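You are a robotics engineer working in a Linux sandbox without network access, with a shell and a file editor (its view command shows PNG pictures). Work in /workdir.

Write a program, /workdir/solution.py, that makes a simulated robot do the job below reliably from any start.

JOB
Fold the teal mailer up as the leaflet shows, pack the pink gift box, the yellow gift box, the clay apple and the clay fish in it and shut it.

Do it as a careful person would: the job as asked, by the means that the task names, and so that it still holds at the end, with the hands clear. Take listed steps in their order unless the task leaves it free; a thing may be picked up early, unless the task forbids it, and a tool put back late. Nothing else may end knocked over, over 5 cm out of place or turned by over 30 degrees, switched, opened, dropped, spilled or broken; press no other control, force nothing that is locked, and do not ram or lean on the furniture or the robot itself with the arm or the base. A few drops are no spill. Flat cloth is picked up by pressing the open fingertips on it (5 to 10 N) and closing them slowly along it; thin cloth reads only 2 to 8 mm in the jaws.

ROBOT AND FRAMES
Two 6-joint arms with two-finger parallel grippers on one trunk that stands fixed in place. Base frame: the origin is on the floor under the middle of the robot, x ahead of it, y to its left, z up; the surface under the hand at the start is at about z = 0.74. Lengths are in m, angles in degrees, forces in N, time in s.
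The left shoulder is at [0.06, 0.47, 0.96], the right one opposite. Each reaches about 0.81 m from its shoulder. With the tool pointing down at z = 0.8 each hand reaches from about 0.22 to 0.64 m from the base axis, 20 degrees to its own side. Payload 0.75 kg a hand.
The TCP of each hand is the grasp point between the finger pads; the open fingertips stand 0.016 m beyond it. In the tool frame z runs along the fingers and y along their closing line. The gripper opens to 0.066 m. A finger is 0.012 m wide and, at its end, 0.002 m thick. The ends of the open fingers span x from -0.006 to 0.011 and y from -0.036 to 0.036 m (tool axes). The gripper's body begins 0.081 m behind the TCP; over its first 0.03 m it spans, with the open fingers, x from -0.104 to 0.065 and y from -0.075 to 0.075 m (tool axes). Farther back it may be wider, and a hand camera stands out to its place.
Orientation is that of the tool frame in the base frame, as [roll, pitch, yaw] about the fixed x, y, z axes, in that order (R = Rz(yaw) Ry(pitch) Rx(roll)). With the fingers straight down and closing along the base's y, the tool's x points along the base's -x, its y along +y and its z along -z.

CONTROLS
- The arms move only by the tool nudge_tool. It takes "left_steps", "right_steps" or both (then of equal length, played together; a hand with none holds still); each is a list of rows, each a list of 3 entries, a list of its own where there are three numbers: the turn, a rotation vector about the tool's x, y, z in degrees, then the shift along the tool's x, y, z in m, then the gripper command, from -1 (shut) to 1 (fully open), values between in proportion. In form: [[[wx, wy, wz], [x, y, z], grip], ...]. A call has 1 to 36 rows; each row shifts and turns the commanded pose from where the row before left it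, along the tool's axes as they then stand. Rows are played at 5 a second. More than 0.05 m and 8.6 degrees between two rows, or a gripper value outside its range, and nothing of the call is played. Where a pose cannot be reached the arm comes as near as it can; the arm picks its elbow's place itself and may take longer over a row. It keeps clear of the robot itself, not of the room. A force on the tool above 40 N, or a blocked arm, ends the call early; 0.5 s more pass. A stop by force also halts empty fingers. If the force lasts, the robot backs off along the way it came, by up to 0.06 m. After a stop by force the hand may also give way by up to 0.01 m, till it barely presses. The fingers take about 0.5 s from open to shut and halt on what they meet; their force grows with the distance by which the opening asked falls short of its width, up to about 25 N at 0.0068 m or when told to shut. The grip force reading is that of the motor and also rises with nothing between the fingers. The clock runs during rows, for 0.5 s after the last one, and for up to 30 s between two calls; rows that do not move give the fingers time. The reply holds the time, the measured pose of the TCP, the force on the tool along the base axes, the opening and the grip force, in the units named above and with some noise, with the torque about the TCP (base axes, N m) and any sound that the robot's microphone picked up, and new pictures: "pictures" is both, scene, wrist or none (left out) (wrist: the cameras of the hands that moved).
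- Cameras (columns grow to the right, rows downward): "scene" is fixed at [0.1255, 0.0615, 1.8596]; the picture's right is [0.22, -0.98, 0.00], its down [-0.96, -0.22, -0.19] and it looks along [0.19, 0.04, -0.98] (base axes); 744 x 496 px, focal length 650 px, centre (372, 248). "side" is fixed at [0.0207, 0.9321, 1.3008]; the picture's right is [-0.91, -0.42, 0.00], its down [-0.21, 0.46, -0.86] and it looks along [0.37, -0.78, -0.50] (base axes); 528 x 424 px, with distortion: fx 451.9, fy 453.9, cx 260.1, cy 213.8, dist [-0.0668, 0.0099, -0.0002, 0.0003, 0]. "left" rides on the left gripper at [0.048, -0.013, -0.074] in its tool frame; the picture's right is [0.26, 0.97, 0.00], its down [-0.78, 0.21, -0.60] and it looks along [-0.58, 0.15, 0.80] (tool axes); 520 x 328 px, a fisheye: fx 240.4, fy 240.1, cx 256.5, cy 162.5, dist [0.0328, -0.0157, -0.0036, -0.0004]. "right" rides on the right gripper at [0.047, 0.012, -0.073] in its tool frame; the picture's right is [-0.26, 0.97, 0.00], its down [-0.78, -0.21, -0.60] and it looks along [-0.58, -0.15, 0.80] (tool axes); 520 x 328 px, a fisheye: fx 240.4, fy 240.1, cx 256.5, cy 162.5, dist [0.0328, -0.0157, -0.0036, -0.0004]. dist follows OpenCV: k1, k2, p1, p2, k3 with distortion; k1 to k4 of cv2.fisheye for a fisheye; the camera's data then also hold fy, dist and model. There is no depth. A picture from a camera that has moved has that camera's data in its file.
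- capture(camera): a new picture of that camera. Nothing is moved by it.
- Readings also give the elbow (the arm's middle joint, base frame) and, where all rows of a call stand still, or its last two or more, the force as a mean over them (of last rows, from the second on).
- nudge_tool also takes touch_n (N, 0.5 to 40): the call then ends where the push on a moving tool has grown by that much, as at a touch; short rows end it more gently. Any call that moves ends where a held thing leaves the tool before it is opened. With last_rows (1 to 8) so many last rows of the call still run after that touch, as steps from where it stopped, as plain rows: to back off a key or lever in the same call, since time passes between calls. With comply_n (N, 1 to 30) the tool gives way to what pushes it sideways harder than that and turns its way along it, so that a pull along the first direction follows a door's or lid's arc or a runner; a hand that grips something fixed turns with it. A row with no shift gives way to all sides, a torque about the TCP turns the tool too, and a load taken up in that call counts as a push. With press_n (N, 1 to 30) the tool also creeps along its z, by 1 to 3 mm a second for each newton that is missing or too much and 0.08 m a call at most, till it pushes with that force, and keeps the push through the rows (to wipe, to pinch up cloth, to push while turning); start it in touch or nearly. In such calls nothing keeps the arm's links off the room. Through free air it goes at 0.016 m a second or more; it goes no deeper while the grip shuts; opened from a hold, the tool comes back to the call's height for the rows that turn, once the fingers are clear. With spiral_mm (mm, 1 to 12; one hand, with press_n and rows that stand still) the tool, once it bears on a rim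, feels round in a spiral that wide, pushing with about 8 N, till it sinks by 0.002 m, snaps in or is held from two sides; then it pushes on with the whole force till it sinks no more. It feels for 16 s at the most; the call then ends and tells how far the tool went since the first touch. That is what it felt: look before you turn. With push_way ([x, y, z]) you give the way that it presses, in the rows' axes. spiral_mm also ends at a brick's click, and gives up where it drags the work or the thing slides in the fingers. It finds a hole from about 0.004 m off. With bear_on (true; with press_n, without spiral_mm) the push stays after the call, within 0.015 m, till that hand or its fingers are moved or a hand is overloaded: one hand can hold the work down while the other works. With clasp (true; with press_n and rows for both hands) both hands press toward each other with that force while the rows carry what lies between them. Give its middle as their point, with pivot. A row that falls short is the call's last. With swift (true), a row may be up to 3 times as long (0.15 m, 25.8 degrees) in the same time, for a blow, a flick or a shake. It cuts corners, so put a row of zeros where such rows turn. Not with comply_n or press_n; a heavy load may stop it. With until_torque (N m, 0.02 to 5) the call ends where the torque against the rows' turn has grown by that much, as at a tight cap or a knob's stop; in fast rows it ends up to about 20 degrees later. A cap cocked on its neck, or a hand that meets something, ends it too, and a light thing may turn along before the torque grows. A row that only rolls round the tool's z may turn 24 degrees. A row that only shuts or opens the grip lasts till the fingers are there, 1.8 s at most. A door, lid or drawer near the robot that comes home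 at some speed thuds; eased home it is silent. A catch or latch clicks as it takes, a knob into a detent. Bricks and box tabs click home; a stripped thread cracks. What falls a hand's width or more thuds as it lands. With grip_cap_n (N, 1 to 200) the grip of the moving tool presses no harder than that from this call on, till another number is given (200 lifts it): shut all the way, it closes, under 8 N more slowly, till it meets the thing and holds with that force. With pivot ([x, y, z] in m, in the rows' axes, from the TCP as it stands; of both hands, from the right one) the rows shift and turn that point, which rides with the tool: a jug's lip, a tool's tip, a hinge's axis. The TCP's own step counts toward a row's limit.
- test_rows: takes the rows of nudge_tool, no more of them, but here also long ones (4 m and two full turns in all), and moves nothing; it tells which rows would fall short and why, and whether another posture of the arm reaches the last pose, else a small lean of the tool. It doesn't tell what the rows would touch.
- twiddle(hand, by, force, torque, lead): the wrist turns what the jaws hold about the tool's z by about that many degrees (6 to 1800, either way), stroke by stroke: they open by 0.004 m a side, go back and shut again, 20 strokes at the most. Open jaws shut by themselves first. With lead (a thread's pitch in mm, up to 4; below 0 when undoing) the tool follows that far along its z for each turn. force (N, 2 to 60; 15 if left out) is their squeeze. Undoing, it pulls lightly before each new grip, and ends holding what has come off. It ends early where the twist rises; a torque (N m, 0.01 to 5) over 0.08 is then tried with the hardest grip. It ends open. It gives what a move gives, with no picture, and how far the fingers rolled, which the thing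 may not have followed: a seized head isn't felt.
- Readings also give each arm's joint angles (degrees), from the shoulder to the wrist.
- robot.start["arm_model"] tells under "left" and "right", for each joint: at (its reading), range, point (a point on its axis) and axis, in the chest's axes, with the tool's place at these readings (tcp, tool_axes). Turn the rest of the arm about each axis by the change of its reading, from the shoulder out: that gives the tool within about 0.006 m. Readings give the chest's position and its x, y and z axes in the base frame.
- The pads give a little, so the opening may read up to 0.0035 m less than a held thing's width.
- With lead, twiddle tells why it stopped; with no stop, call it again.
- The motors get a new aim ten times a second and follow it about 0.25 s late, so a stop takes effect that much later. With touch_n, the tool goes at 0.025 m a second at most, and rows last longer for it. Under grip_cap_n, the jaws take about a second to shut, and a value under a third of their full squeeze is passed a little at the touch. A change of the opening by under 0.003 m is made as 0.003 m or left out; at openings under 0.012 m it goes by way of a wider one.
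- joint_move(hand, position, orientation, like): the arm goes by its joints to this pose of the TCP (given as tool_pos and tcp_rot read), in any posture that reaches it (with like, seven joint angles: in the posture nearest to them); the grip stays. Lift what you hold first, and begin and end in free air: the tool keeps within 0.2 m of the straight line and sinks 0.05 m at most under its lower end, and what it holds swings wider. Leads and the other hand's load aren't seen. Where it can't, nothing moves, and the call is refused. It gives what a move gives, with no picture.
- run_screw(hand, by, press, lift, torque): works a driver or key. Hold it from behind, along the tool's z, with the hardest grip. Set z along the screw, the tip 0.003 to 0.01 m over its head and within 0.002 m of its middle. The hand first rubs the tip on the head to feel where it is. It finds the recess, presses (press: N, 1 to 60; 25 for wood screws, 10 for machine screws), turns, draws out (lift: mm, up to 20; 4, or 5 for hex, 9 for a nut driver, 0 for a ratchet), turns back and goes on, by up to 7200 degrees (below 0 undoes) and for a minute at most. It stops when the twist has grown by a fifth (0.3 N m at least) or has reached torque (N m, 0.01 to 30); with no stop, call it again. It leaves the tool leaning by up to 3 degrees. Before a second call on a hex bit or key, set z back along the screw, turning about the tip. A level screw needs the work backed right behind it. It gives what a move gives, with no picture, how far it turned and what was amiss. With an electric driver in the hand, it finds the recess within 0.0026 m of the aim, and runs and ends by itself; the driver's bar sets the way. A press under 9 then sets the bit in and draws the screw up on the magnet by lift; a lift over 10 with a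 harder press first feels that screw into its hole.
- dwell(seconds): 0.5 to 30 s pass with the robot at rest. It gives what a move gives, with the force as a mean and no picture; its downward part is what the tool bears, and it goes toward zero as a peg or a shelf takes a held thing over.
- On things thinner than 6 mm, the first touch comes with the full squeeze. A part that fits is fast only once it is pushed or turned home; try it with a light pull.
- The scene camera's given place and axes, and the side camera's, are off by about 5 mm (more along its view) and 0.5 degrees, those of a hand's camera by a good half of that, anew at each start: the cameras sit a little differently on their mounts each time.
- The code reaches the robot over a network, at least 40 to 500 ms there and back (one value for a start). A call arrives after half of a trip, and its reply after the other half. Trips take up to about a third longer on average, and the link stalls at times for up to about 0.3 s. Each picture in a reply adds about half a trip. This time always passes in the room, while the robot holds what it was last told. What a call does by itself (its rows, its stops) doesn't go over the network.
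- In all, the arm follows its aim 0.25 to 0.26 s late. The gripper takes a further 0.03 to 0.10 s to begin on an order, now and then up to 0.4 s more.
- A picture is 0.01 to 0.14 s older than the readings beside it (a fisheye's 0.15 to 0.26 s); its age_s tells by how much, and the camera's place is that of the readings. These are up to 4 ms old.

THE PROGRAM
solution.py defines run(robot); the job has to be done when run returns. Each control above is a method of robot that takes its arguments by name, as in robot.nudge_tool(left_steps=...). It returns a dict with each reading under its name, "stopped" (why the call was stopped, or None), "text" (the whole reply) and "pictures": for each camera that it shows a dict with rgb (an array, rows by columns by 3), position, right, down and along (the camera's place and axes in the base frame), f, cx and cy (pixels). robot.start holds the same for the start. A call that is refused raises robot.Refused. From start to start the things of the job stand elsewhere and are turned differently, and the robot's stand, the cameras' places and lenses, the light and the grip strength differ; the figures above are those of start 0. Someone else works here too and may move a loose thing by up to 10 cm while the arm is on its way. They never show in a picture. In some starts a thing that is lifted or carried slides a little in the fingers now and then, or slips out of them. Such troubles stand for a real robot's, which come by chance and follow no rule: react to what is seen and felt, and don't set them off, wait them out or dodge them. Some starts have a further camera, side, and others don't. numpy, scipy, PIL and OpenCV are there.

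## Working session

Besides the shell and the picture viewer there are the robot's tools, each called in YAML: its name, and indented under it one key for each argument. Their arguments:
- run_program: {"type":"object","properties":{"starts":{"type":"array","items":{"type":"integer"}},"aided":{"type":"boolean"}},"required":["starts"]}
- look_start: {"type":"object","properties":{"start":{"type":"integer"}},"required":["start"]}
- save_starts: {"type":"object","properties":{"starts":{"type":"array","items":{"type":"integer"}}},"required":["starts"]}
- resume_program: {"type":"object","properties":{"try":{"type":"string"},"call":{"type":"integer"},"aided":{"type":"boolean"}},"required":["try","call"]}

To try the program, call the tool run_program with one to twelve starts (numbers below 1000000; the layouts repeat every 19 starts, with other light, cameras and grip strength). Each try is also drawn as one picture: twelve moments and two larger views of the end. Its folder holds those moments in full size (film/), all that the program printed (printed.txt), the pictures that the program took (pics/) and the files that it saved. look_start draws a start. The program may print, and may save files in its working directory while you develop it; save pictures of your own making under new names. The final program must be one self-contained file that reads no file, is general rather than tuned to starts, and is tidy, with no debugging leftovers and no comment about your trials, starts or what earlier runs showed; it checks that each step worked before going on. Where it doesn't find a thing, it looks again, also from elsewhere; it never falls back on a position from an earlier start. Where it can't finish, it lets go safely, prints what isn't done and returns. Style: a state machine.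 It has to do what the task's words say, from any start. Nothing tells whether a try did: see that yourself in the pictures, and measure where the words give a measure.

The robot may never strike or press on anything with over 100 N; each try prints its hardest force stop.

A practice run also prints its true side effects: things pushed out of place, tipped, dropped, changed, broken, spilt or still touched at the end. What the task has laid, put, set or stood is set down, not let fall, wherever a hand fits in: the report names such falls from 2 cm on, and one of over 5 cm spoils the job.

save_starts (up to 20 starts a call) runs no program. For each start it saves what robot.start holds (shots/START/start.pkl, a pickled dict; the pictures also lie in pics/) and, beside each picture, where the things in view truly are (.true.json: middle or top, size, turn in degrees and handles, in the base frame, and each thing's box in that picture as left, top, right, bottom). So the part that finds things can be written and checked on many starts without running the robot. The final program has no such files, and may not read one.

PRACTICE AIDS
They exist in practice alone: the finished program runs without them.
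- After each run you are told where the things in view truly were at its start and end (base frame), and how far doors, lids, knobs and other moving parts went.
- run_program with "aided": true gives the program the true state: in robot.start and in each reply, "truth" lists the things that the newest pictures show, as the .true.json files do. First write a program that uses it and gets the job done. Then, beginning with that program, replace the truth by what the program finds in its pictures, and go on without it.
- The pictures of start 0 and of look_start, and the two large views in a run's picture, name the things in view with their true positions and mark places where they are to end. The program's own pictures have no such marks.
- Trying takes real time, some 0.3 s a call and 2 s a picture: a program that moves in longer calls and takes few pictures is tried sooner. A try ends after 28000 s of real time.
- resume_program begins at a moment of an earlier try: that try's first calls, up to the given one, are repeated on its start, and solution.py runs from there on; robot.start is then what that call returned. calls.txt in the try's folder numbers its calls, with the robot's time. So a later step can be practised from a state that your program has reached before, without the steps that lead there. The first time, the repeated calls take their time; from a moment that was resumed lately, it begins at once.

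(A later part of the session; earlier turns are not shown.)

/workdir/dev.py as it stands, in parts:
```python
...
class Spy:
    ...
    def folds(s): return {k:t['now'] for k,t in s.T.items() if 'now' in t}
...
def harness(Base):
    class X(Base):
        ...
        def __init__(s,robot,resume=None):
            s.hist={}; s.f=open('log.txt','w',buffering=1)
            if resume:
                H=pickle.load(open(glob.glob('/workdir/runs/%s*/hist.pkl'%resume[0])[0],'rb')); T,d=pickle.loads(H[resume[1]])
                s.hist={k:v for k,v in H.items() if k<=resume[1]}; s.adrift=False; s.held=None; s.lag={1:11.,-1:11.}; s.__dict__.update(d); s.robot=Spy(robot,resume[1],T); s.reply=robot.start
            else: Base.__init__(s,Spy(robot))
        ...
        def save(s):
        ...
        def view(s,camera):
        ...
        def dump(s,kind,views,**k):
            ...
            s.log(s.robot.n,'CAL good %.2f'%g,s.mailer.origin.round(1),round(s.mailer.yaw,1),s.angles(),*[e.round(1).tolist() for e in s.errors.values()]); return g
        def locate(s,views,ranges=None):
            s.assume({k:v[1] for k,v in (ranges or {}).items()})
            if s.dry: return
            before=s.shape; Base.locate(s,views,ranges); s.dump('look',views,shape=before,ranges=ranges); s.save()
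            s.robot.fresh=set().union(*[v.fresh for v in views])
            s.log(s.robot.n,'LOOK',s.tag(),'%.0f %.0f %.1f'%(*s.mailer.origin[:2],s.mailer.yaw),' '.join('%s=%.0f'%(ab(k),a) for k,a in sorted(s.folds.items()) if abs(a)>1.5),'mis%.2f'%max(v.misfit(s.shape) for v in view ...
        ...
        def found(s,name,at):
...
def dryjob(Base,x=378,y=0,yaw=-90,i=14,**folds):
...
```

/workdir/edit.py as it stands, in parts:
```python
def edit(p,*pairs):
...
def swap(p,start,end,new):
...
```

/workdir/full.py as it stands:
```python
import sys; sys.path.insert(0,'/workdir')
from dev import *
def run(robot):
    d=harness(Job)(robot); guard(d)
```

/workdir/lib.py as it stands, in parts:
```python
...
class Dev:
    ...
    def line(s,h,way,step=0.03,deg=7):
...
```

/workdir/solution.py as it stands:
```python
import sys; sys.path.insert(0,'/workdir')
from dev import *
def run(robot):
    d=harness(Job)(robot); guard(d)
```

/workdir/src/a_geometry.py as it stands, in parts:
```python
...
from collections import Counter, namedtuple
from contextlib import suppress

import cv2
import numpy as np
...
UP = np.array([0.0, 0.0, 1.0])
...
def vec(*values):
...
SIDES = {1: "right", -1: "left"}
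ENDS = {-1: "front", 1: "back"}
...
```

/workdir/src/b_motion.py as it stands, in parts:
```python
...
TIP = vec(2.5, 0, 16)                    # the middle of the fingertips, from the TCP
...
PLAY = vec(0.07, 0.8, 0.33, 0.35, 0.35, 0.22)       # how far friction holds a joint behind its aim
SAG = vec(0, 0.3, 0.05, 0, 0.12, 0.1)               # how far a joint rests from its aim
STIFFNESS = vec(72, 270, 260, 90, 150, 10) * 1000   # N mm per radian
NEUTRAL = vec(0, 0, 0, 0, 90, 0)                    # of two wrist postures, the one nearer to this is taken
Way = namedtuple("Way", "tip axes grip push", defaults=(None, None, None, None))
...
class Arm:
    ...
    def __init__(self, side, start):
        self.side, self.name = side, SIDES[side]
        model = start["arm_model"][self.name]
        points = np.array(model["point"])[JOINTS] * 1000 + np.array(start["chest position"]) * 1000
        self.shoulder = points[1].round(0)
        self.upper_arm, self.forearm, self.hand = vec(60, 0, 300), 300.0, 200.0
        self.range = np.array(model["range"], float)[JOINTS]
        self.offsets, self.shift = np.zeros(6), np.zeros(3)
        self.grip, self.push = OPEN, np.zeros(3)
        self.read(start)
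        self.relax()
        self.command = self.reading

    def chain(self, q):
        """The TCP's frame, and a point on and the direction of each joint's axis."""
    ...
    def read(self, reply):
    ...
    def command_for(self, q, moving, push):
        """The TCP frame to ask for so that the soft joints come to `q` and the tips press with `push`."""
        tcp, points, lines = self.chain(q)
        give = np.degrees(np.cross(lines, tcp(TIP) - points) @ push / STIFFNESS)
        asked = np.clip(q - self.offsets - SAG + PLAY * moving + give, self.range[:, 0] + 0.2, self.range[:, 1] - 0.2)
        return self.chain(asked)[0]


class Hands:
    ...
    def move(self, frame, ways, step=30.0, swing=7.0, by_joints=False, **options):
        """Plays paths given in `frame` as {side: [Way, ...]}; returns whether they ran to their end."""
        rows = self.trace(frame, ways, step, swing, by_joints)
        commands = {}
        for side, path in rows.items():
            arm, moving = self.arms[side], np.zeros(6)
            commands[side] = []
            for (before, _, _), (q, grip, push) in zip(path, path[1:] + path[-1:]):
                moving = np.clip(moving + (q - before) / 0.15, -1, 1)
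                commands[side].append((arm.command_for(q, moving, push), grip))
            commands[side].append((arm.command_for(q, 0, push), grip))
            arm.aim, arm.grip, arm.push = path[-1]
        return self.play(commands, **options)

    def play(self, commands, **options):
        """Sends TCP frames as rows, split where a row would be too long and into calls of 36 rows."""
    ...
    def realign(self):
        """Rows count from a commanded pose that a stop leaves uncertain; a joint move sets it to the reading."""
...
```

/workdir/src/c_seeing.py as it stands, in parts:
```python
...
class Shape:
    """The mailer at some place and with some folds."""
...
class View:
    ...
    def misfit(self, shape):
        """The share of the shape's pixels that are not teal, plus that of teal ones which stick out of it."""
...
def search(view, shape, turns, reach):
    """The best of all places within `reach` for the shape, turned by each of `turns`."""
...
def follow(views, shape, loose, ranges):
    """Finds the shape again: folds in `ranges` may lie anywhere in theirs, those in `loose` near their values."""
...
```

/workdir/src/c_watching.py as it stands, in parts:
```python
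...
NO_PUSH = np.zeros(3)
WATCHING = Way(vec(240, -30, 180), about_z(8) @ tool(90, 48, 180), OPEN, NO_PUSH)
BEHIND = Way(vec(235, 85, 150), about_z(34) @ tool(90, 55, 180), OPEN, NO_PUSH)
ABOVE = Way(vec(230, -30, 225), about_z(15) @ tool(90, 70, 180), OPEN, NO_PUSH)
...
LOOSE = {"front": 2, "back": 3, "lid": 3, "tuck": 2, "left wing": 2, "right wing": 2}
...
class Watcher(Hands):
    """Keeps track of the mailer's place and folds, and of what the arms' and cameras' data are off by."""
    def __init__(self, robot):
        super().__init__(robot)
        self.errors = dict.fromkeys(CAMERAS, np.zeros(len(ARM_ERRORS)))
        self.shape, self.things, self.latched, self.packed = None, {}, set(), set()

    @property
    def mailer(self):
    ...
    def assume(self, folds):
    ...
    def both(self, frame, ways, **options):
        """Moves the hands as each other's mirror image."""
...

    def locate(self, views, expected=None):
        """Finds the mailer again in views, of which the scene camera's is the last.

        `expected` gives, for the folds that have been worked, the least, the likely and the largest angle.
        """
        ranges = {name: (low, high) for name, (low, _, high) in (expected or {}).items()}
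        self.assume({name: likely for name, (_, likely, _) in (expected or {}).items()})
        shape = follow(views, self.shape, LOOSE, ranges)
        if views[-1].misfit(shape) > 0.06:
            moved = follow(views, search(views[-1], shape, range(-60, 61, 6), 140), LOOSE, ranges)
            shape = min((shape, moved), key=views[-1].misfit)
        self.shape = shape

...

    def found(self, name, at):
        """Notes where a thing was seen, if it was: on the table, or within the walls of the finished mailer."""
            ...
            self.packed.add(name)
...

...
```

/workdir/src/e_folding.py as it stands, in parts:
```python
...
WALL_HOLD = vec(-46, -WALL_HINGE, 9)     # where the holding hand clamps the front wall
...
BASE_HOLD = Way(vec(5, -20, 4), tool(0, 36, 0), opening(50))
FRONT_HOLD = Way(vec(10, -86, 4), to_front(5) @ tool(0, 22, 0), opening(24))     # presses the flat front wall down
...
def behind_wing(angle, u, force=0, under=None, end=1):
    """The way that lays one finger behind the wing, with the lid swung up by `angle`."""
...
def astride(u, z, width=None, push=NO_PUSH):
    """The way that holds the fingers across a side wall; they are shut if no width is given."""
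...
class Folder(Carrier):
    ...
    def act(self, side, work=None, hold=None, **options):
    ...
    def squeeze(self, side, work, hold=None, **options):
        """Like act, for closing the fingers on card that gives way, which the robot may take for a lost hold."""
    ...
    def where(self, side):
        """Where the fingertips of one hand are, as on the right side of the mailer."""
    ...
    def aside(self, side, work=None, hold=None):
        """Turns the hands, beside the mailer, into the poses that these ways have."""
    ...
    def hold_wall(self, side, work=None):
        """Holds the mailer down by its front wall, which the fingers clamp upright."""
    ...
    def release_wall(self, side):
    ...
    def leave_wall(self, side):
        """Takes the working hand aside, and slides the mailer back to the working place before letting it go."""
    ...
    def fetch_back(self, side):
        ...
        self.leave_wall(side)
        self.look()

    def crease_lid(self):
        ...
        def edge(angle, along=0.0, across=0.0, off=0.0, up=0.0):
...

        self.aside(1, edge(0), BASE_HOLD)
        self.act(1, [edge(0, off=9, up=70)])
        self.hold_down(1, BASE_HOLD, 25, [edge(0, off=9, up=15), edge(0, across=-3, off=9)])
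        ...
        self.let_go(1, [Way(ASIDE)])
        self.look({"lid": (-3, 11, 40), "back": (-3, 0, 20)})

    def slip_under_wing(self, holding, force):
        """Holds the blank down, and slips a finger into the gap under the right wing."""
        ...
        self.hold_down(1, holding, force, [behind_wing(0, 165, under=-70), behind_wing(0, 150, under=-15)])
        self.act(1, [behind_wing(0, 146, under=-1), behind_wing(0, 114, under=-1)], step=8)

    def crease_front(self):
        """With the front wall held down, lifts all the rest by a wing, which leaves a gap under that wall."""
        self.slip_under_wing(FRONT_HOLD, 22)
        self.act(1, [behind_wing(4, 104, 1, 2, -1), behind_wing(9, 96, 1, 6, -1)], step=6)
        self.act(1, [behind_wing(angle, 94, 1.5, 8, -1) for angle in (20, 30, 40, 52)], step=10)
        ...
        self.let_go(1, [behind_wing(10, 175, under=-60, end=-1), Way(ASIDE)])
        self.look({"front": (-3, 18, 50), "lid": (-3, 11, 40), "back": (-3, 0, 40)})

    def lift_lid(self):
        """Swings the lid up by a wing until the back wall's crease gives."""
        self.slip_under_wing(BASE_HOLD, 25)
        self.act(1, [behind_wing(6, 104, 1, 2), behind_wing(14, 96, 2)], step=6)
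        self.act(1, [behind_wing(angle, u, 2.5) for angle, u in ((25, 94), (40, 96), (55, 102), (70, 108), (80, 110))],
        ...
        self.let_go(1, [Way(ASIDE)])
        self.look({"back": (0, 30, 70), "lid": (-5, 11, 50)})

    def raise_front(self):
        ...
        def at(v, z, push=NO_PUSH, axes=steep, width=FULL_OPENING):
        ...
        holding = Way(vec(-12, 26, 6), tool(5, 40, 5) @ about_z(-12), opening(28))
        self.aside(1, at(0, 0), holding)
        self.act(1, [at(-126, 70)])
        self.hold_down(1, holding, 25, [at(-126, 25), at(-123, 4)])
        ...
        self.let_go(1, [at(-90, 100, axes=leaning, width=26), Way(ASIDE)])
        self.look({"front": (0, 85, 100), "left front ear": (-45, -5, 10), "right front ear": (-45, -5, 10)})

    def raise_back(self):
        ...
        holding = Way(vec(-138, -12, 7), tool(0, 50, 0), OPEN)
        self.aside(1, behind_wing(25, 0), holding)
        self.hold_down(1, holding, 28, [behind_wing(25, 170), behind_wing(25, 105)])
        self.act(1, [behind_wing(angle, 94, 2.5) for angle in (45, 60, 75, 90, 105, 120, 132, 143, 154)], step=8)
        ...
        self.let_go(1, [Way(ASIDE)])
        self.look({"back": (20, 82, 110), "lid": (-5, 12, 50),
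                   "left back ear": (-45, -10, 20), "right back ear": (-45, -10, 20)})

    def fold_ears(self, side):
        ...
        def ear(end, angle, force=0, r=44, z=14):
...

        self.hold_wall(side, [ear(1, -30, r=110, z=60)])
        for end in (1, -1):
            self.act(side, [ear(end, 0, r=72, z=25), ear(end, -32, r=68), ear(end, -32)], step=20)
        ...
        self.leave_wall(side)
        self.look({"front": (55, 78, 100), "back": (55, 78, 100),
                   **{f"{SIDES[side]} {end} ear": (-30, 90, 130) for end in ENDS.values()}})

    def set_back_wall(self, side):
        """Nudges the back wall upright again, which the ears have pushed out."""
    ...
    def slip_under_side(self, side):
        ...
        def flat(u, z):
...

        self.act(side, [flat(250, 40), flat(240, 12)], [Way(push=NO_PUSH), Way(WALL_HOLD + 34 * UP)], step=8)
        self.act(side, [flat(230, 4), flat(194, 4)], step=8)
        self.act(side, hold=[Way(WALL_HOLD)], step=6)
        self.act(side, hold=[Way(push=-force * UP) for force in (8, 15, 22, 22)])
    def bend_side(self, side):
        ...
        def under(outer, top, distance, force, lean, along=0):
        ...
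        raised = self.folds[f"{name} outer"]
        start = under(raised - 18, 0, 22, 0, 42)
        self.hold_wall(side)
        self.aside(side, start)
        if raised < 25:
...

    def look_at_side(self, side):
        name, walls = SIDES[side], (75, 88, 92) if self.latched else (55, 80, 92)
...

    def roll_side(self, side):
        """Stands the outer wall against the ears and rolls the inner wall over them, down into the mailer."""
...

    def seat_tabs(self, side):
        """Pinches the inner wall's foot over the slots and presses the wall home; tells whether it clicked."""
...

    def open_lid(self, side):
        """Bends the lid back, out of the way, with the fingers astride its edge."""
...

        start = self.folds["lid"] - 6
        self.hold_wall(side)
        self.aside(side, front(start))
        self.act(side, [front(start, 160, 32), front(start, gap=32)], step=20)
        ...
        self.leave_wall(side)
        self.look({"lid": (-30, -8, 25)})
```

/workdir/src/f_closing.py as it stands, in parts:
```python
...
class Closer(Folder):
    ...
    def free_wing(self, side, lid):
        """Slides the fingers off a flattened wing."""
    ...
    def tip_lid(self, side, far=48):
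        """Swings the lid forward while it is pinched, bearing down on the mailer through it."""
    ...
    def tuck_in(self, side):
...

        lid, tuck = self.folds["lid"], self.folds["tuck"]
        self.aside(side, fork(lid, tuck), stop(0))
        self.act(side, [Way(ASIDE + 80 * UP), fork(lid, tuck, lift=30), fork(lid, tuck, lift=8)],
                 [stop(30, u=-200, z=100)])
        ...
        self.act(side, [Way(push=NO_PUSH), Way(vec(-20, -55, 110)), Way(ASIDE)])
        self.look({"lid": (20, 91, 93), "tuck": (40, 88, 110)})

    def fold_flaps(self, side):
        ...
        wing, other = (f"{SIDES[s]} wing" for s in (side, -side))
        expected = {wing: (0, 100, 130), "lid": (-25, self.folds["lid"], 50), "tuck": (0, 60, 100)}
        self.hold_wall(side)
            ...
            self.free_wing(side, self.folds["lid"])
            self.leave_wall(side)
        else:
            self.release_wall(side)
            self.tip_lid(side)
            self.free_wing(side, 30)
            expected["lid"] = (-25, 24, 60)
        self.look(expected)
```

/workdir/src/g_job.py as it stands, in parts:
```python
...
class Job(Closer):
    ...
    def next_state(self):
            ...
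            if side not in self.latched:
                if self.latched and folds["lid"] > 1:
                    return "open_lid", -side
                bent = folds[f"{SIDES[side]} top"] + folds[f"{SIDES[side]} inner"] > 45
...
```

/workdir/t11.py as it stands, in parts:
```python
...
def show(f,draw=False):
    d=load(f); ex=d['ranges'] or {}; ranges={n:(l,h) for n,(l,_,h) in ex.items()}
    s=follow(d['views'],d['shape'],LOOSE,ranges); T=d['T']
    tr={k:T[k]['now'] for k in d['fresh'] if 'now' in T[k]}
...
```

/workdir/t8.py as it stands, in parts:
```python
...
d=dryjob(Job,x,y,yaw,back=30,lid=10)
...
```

```bash
cd /workdir && python3 - <<'E'
from edit import *
edit('b_motion.py',
("SAG = vec(0, 0.3, 0.05, 0, 0.12, 0.1)               # how far a joint rests from its aim\n",
 "WEIGHT = vec(0, 9, 2, 0, 2.5, 0)                    # each joint sags as under this weight at the fingertips\n"),
("        self.offsets, self.shift = np.zeros(6), np.zeros(3)\n","        self.offsets, self.shift, self.trim = np.zeros(6), np.zeros(3), np.zeros(6)\n"),
("""        give = np.degrees(np.cross(lines, tcp(TIP) - points) @ push / STIFFNESS)
        asked = np.clip(q - self.offsets - SAG + PLAY * moving + give, self.range[:, 0] + 0.2, self.range[:, 1] - 0.2)
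        return self.chain(asked)[0]
""","""        levers = np.cross(lines, tcp(TIP) - points)
        give = np.degrees((levers @ push + levers[:, 2] * WEIGHT) / STIFFNESS)
        asked = q - self.offsets + self.trim + PLAY * moving + give
        return self.chain(np.clip(asked, self.range[:, 0] + 0.2, self.range[:, 1] - 0.2))[0]

    def learn(self):
        \"\"\"After a move through free air, trims later commands by a part of what the joints fell short.\"\"\"
        self.trim = self.trim + 0.35 * np.clip(self.aim - self.offsets - self.joints, -1, 1)
"""),
("""        return self.play(commands, **options)
""","""        done = self.play(commands, **options)
        for side in ways if done and by_joints else ():
            self.arms[side].learn()
        return done
"""),
("""        \"\"\"Plays paths given in `frame` as {side: [Way, ...]}; returns whether they ran to their end.\"\"\"
""","""        \"\"\"Plays paths given in `frame` as {side: [Way, ...]}; returns whether they ran to their end.

        `by_joints` is for free air: the joints turn evenly, and the tips do not keep to a straight line.
        \"\"\"
"""))
swap('c_watching.py','    def locate(self','    def found(self','''    def locate(self, views):
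        """Finds the mailer again in views, of which the scene camera's is the last."""
        scene, ranges = views[-1], {name: (low, high) for name, (low, _, high) in self.expected.items()}
        worked = Shape(self.mailer, {**self.folds, **{name: mid for name, (_, mid, _) in self.expected.items()}})
        fits = []
        for moved, guess in product((False, True), (worked, self.shape) if ranges else (worked,)):
            fits.append(follow(views, search(scene, guess, range(-60, 61, 6), 140) if moved else guess, LOOSE, ranges))
            if scene.misfit(fits[-1]) < 0.04:
                break
        self.shape, self.expected = min(fits, key=lambda fit: sum(view.misfit(fit) for view in views)), {}

    def look(self):
        """Looks at the mailer from both sides and from the top; after a fold, from further places that show it."""
        views = []
        for way in [ABOVE] * ("tuck" in self.expected) + [BEHIND] * bool(self.expected) + [WATCHING]:
            self.both(self.stance, [way], by_joints=True)
            if self.adrift:
                self.realign()
            views += [self.view("right"), self.view("left")]
        self.locate(views + [self.view("scene")])

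''')
edit('c_watching.py',("        self.shape, self.things, self.latched, self.packed = None, {}, set(), set()\n",
"""        self.shape, self.things, self.latched, self.packed = None, {}, set(), set()
        self.expected = {}               # for the folds being worked: the least, the likely and the largest angle
"""))
edit('a_geometry.py',("from contextlib import suppress\n","from contextlib import suppress\nfrom itertools import product\n"))
edit('e_folding.py',
("""        self.aside(1, edge(0), BASE_HOLD)
""","""        self.expected = {"lid": (-3, 11, 40), "back": (-3, 0, 20)}
        self.aside(1, edge(0), BASE_HOLD)
"""),
("""        self.look({"lid": (-3, 11, 40), "back": (-3, 0, 20)})""","        self.look()"),
("""        self.act(1, [behind_wing(0, 146, under=-1), behind_wing(0, 114, under=-1)], step=8)
""","""        self.act(1, [behind_wing(0, 146, under=-4), behind_wing(0, 114, under=-4)], step=8)
"""),
("""        self.slip_under_wing(FRONT_HOLD, 22)
""","""        self.expected = {"front": (-3, 18, 50), "lid": (-3, 11, 40), "back": (-3, 0, 40)}
        self.slip_under_wing(FRONT_HOLD, 22)
"""),
("""        self.look({"front": (-3, 18, 50), "lid": (-3, 11, 40), "back": (-3, 0, 40)})""","        self.look()"),
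("""        self.slip_under_wing(BASE_HOLD, 25)
""","""        self.expected = {"back": (0, 30, 70), "lid": (-5, 11, 50)}
        self.slip_under_wing(BASE_HOLD, 24)
"""),
("""        self.look({"back": (0, 30, 70), "lid": (-5, 11, 50)})""","        self.look()"),
("""        self.aside(1, at(0, 0), holding)
""","""        self.expected = {"front": (0, 85, 100), "left front ear": (-45, -5, 10), "right front ear": (-45, -5, 10)}
        self.aside(1, at(0, 0), holding)
"""),
("""        self.look({"front": (0, 85, 100), "left front ear": (-45, -5, 10), "right front ear": (-45, -5, 10)})""","        self.look()"),
("""        self.aside(1, behind_wing(25, 0), holding)
""","""        self.expected = {"back": (20, 82, 110), "lid": (-5, 12, 50),
                         "left back ear": (-45, -10, 20), "right back ear": (-45, -10, 20)}
        self.aside(1, behind_wing(25, 0), holding)
"""),
("""        self.look({"back": (20, 82, 110), "lid": (-5, 12, 50),
                   "left back ear": (-45, -10, 20), "right back ear": (-45, -10, 20)})""","        self.look()"),
("""        self.hold_wall(side, [ear(1, -30, r=110, z=60)])
""","""        self.expected = {"front": (55, 78, 100), "back": (55, 78, 100),
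                         **{f"{SIDES[side]} {end} ear": (-30, 90, 130) for end in ENDS.values()}}
        self.hold_wall(side, [ear(1, -30, r=110, z=60)])
"""),
("""        self.look({"front": (55, 78, 100), "back": (55, 78, 100),
                   **{f"{SIDES[side]} {end} ear": (-30, 90, 130) for end in ENDS.values()}})""","        self.look()"),
("""        self.act(side, [flat(250, 40), flat(240, 12)], [Way(push=NO_PUSH), Way(WALL_HOLD + 34 * UP)], step=8)
        self.act(side, [flat(230, 4), flat(194, 4)], step=8)
""","""        self.act(side, [flat(250, 40), flat(240, 14)], [Way(push=NO_PUSH), Way(WALL_HOLD + 34 * UP)], step=8)
        self.act(side, [flat(230, 7), flat(196, 7)], step=8)
"""),
("""        start = under(raised - 18, 0, 22, 0, 42)
""","""        start = under(raised - 18, 0, 22, 0, 42)
        self.expect_side(side, 48, 58, 5)
"""),
("""        self.leave_wall(side)
        self.look_at_side(side)

""","""        self.leave_wall(side)
        self.look()

"""),
("""        start = self.folds["lid"] - 6
""","""        start = self.folds["lid"] - 6
        self.expected = {"lid": (-30, -8, 25)}
"""),
("""        self.look({"lid": (-30, -8, 25)})""","        self.look()"))
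swap('e_folding.py','    def look_at_side(','    def roll_side(','''    def expect_side(self, side, outer, top, inner):
        name, walls = SIDES[side], (75, 88, 92) if self.latched else (55, 80, 92)
        self.expected = {f"{name} outer": (0, outer, 92), f"{name} top": (0, top, 100),
                         f"{name} inner": (0, inner, 110), "front": walls, "back": walls}

''')
swap('e_folding.py','    def seat_tabs(','    def open_lid(','''    def note_latch(self, side):
        """Takes a side wall as finished, and the walls that it holds as upright."""
        self.latched.add(side)
        self.assume({f"{SIDES[side]} {part}": 90 for part in ("outer", "top", "inner", "front ear", "back ear")})
        self.expected = {"front": (75, 88, 92), "back": (75, 88, 92), "lid": (-25, self.folds["lid"], 25)}

    def seat_tabs(self, side):
        """Pinches the inner wall's foot over the slots and presses the wall home, listening for its two tabs."""
        for way in (astride(83, 10, 26), astride(85, 11, 20), astride(90, 12)):
            self.squeeze(side, [way, Way(), Way(), Way()])
        self.squeeze(side, [Way()] * 4, grip_cap_n=8)
        wall = self.where(side)[0]
        self.squeeze(side, [Way(push=-10 * UP), astride(wall, 8, push=-22 * UP)] + [Way()] * 5)
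        if self.clicks >= 2:
            self.note_latch(side)
        self.squeeze(side, [astride(wall, 8), Way()])
        self.act(side, [astride(wall, 10, 30), Way(), Way(), Way()], grip_cap_n=FULL_GRIP)
        self.act(side, [astride(wall, 78, 30)], step=15)
        self.act(side, [astride(wall - 2, 76), Way(), Way(), Way()])
        self.act(side, [astride(wall - 2, 64, push=-3 * UP), Way()], step=2.5)
        self.act(side, [Way(push=-force * UP) for force in (8, 13, 18, 22, 26, 26, 26)])
        self.act(side, [Way(push=NO_PUSH), astride(wall, 85)], step=15)
        if self.clicks >= 2:
            self.note_latch(side)
        self.leave_wall(side)
        self.look()

    def fold_side(self, side):
        """Makes the double wall of one side."""
        self.clicks = 0
        self.expect_side(side, 90, 90, 90)
        self.hold_wall(side)
        if not self.latched:
            self.set_back_wall(side)
        self.roll_side(side)
        self.seat_tabs(side)

    def seat_side(self, side):
        """Presses home a double wall that stands but has not clicked."""
        self.expect_side(side, 90, 90, 90)
        self.hold_wall(side)
        self.aside(side, astride(0, 0, 44))
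        self.act(side, [astride(185, 95, 44), astride(80, 85, 44), astride(80, 10, 36), Way()], step=10)
        self.seat_tabs(side)

''')
edit('f_closing.py',
("""        lid, tuck = self.folds["lid"], self.folds["tuck"]
        self.aside(side, fork""","""        lid, tuck = self.folds["lid"], self.folds["tuck"]
        self.expected = {"lid": (20, 91, 93), "tuck": (40, 88, 110)}
        self.aside(side, fork"""),
("""        self.look({"lid": (20, 91, 93), "tuck": (40, 88, 110)})""","        self.look()"),
("""        expected = {wing: (0, 100, 130)""","""        self.expected = {wing: (0, 100, 130)"""),
("""            self.release_wall(side)
            self.tip_lid(side)
            self.free_wing(side, 30)
            expected["lid"] = (-25, 24, 60)
        self.look(expected)""","""            self.expected["lid"] = (-25, 24, 60)
            self.release_wall(side)
            self.tip_lid(side)
            self.free_wing(side, 30)
        self.look()"""))
edit('g_job.py',
("""                if self.latched and folds["lid"] > 1:
""","""                if folds[f"{SIDES[side]} outer"] > 80:
                    return "seat_side", side
                if self.latched and folds["lid"] > 1:
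"""))
s=open('dev.py').read()
s=s.replace("""        def locate(s,views,ranges=None):
            s.assume({k:v[1] for k,v in (ranges or {}).items()})
            if s.dry: return
            before=s.shape; Base.locate(s,views,ranges); s.dump('look',views,shape=before,ranges=ranges); s.save()""","""        def locate(s,views):
            ranges=s.expected
            if s.dry: s.assume({k:v[1] for k,v in ranges.items()}); s.expected={}; return
            before=s.shape; Base.locate(s,views); s.dump('look',views,shape=before,ranges=ranges); s.save()""")
s=s.replace("s.lag={1:11.,-1:11.}; s.__dict__.update(d);","s.lag={1:11.,-1:11.}; s.expected={}; s.__dict__.update(d); [a.__dict__.setdefault('trim',np.zeros(6)) for a in s.arms.values()];")
open('dev.py','w').write(s)
s=open('t11.py').read()
s=s.replace("""    s=follow(d['views'],d['shape'],LOOSE,ranges); T=d['T']""","""    w=Watcher.__new__(Watcher); w.shape,w.expected=d['shape'],ex; w.locate(d['views']); s=w.shape; T=d['T']""")
open('t11.py','w').write(s)
E
cat t8.py | head -30; python3 t8.py 390 0 -90 q | tail -30
```

```text
from dev import *
import sys
x,y,yaw=map(float,sys.argv[1:4]); quiet=len(sys.argv)>4
d=dryjob(Job,x,y,yaw,back=30,lid=10)
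if quiet: sys.modules['dev'].sweep=lambda *a:''; sys.modules['dev'].print=lambda *a,**k:None
d.look()
st=d.seat_tabs; d.seat_tabs=lambda s:(st(s),2)[1]
d.check_hold=lambda:None; d.found=lambda *a:None
def pack(n):
    d.pick=lambda *a:setattr(d,'held',n); d.view=lambda c:type('V',(),{'spot':lambda *a,**k:None})(); d.arms[hand_for(n)].width=THINGS[n].length; d.arms[hand_for(n)].grip=opening(THINGS[n].length); d.pack(n)
bad=[]
for f,*a in [(d.raise_front,),(d.raise_back,),(d.fold_ears,1),(d.fold_ears,-1),(d.bend_side,-1),(d.fold_side,-1),(d.open_lid,-1),(d.bend_side,1),(d.fold_side,1),*[(pack,n) for n in SLOTS],(d.fold_flaps,1),(d.fold_flaps,-1),(d.tuck_in,1)]:
    try: f(*a)
    except Stopped as e:
        import traceback; bad.append('%s%s:%s'%(f.__name__,a,[t.name+str(t.lineno) for t in traceback.extract_tb(e.__traceback__) if t.name not in('go','act','move','trace','squeeze')][-1])); d.look()
print(x,y,yaw,bad)
390.0 0.0 -90.0 []
```

```bash
cd /workdir && cat > t24.py <<'E'
from dev import *
d=dryjob(Job,390,0,-90,back=88,front=88,lid=10,**{'%s %s'%(s,p):90 for s in('left','right') for p in('front ear','back ear')},**{'left outer':90,'left top':85,'left inner':90})
d.look(); d.seat_side(-1)
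E
python3 t24.py | cut -c1-200 | sed -n 8,14p; ./bk; cp full.py solution.py
```

```text
seat_side:338 R.fin-1/F:-4@0 R.fin+1/F:-1@0 [29] [45, 6, 122, -22, 40, -120]
seat_side:339 R.fin-1/F:-4@0 R.fin+1/F:-1@0 CMD.fish/hand:1@27 R.fish/hand:3@26 [28] [57, 40, 91, -26, 40, -104]
seat_tabs:306 R.fin-1/F:-4@0 R.fin+1/F:-1@0 CMD.fish/hand:1@0 R.fish/hand:3@0 [5] [57, 40, 92, -27, 40, -104]
seat_tabs:306 R.fin-1/F:-4@0 R.fin+1/F:-1@0 CMD.fish/hand:4@0 R.fish/hand:6@0 [5] [57, 39, 93, -27, 40, -104]
seat_tabs:306 L.fin+1/li:-7@1 L.fin-1/lo:-5@1 R.fin-1/F:-4@0 R.fin+1/F:-1@0 CMD.fish/hand:6@0 [5] [57, 39, 94, -27, 39, -104]
seat_tabs:307 L.fin+1/li:-7@0 L.fin-1/lo:-5@0 R.fin-1/F:-4@0 R.fin+1/F:-1@0 [5] [57, 39, 94, -27, 39, -104]
seat_tabs:309 L.fin+1/li:-7@2 L.fin-1/lo:-5@0 R.fin-1/F:-4@0 R.fin+1/F:-1@0 [8] [57, 39, 94, -27, 39, -103]
next run 82
```

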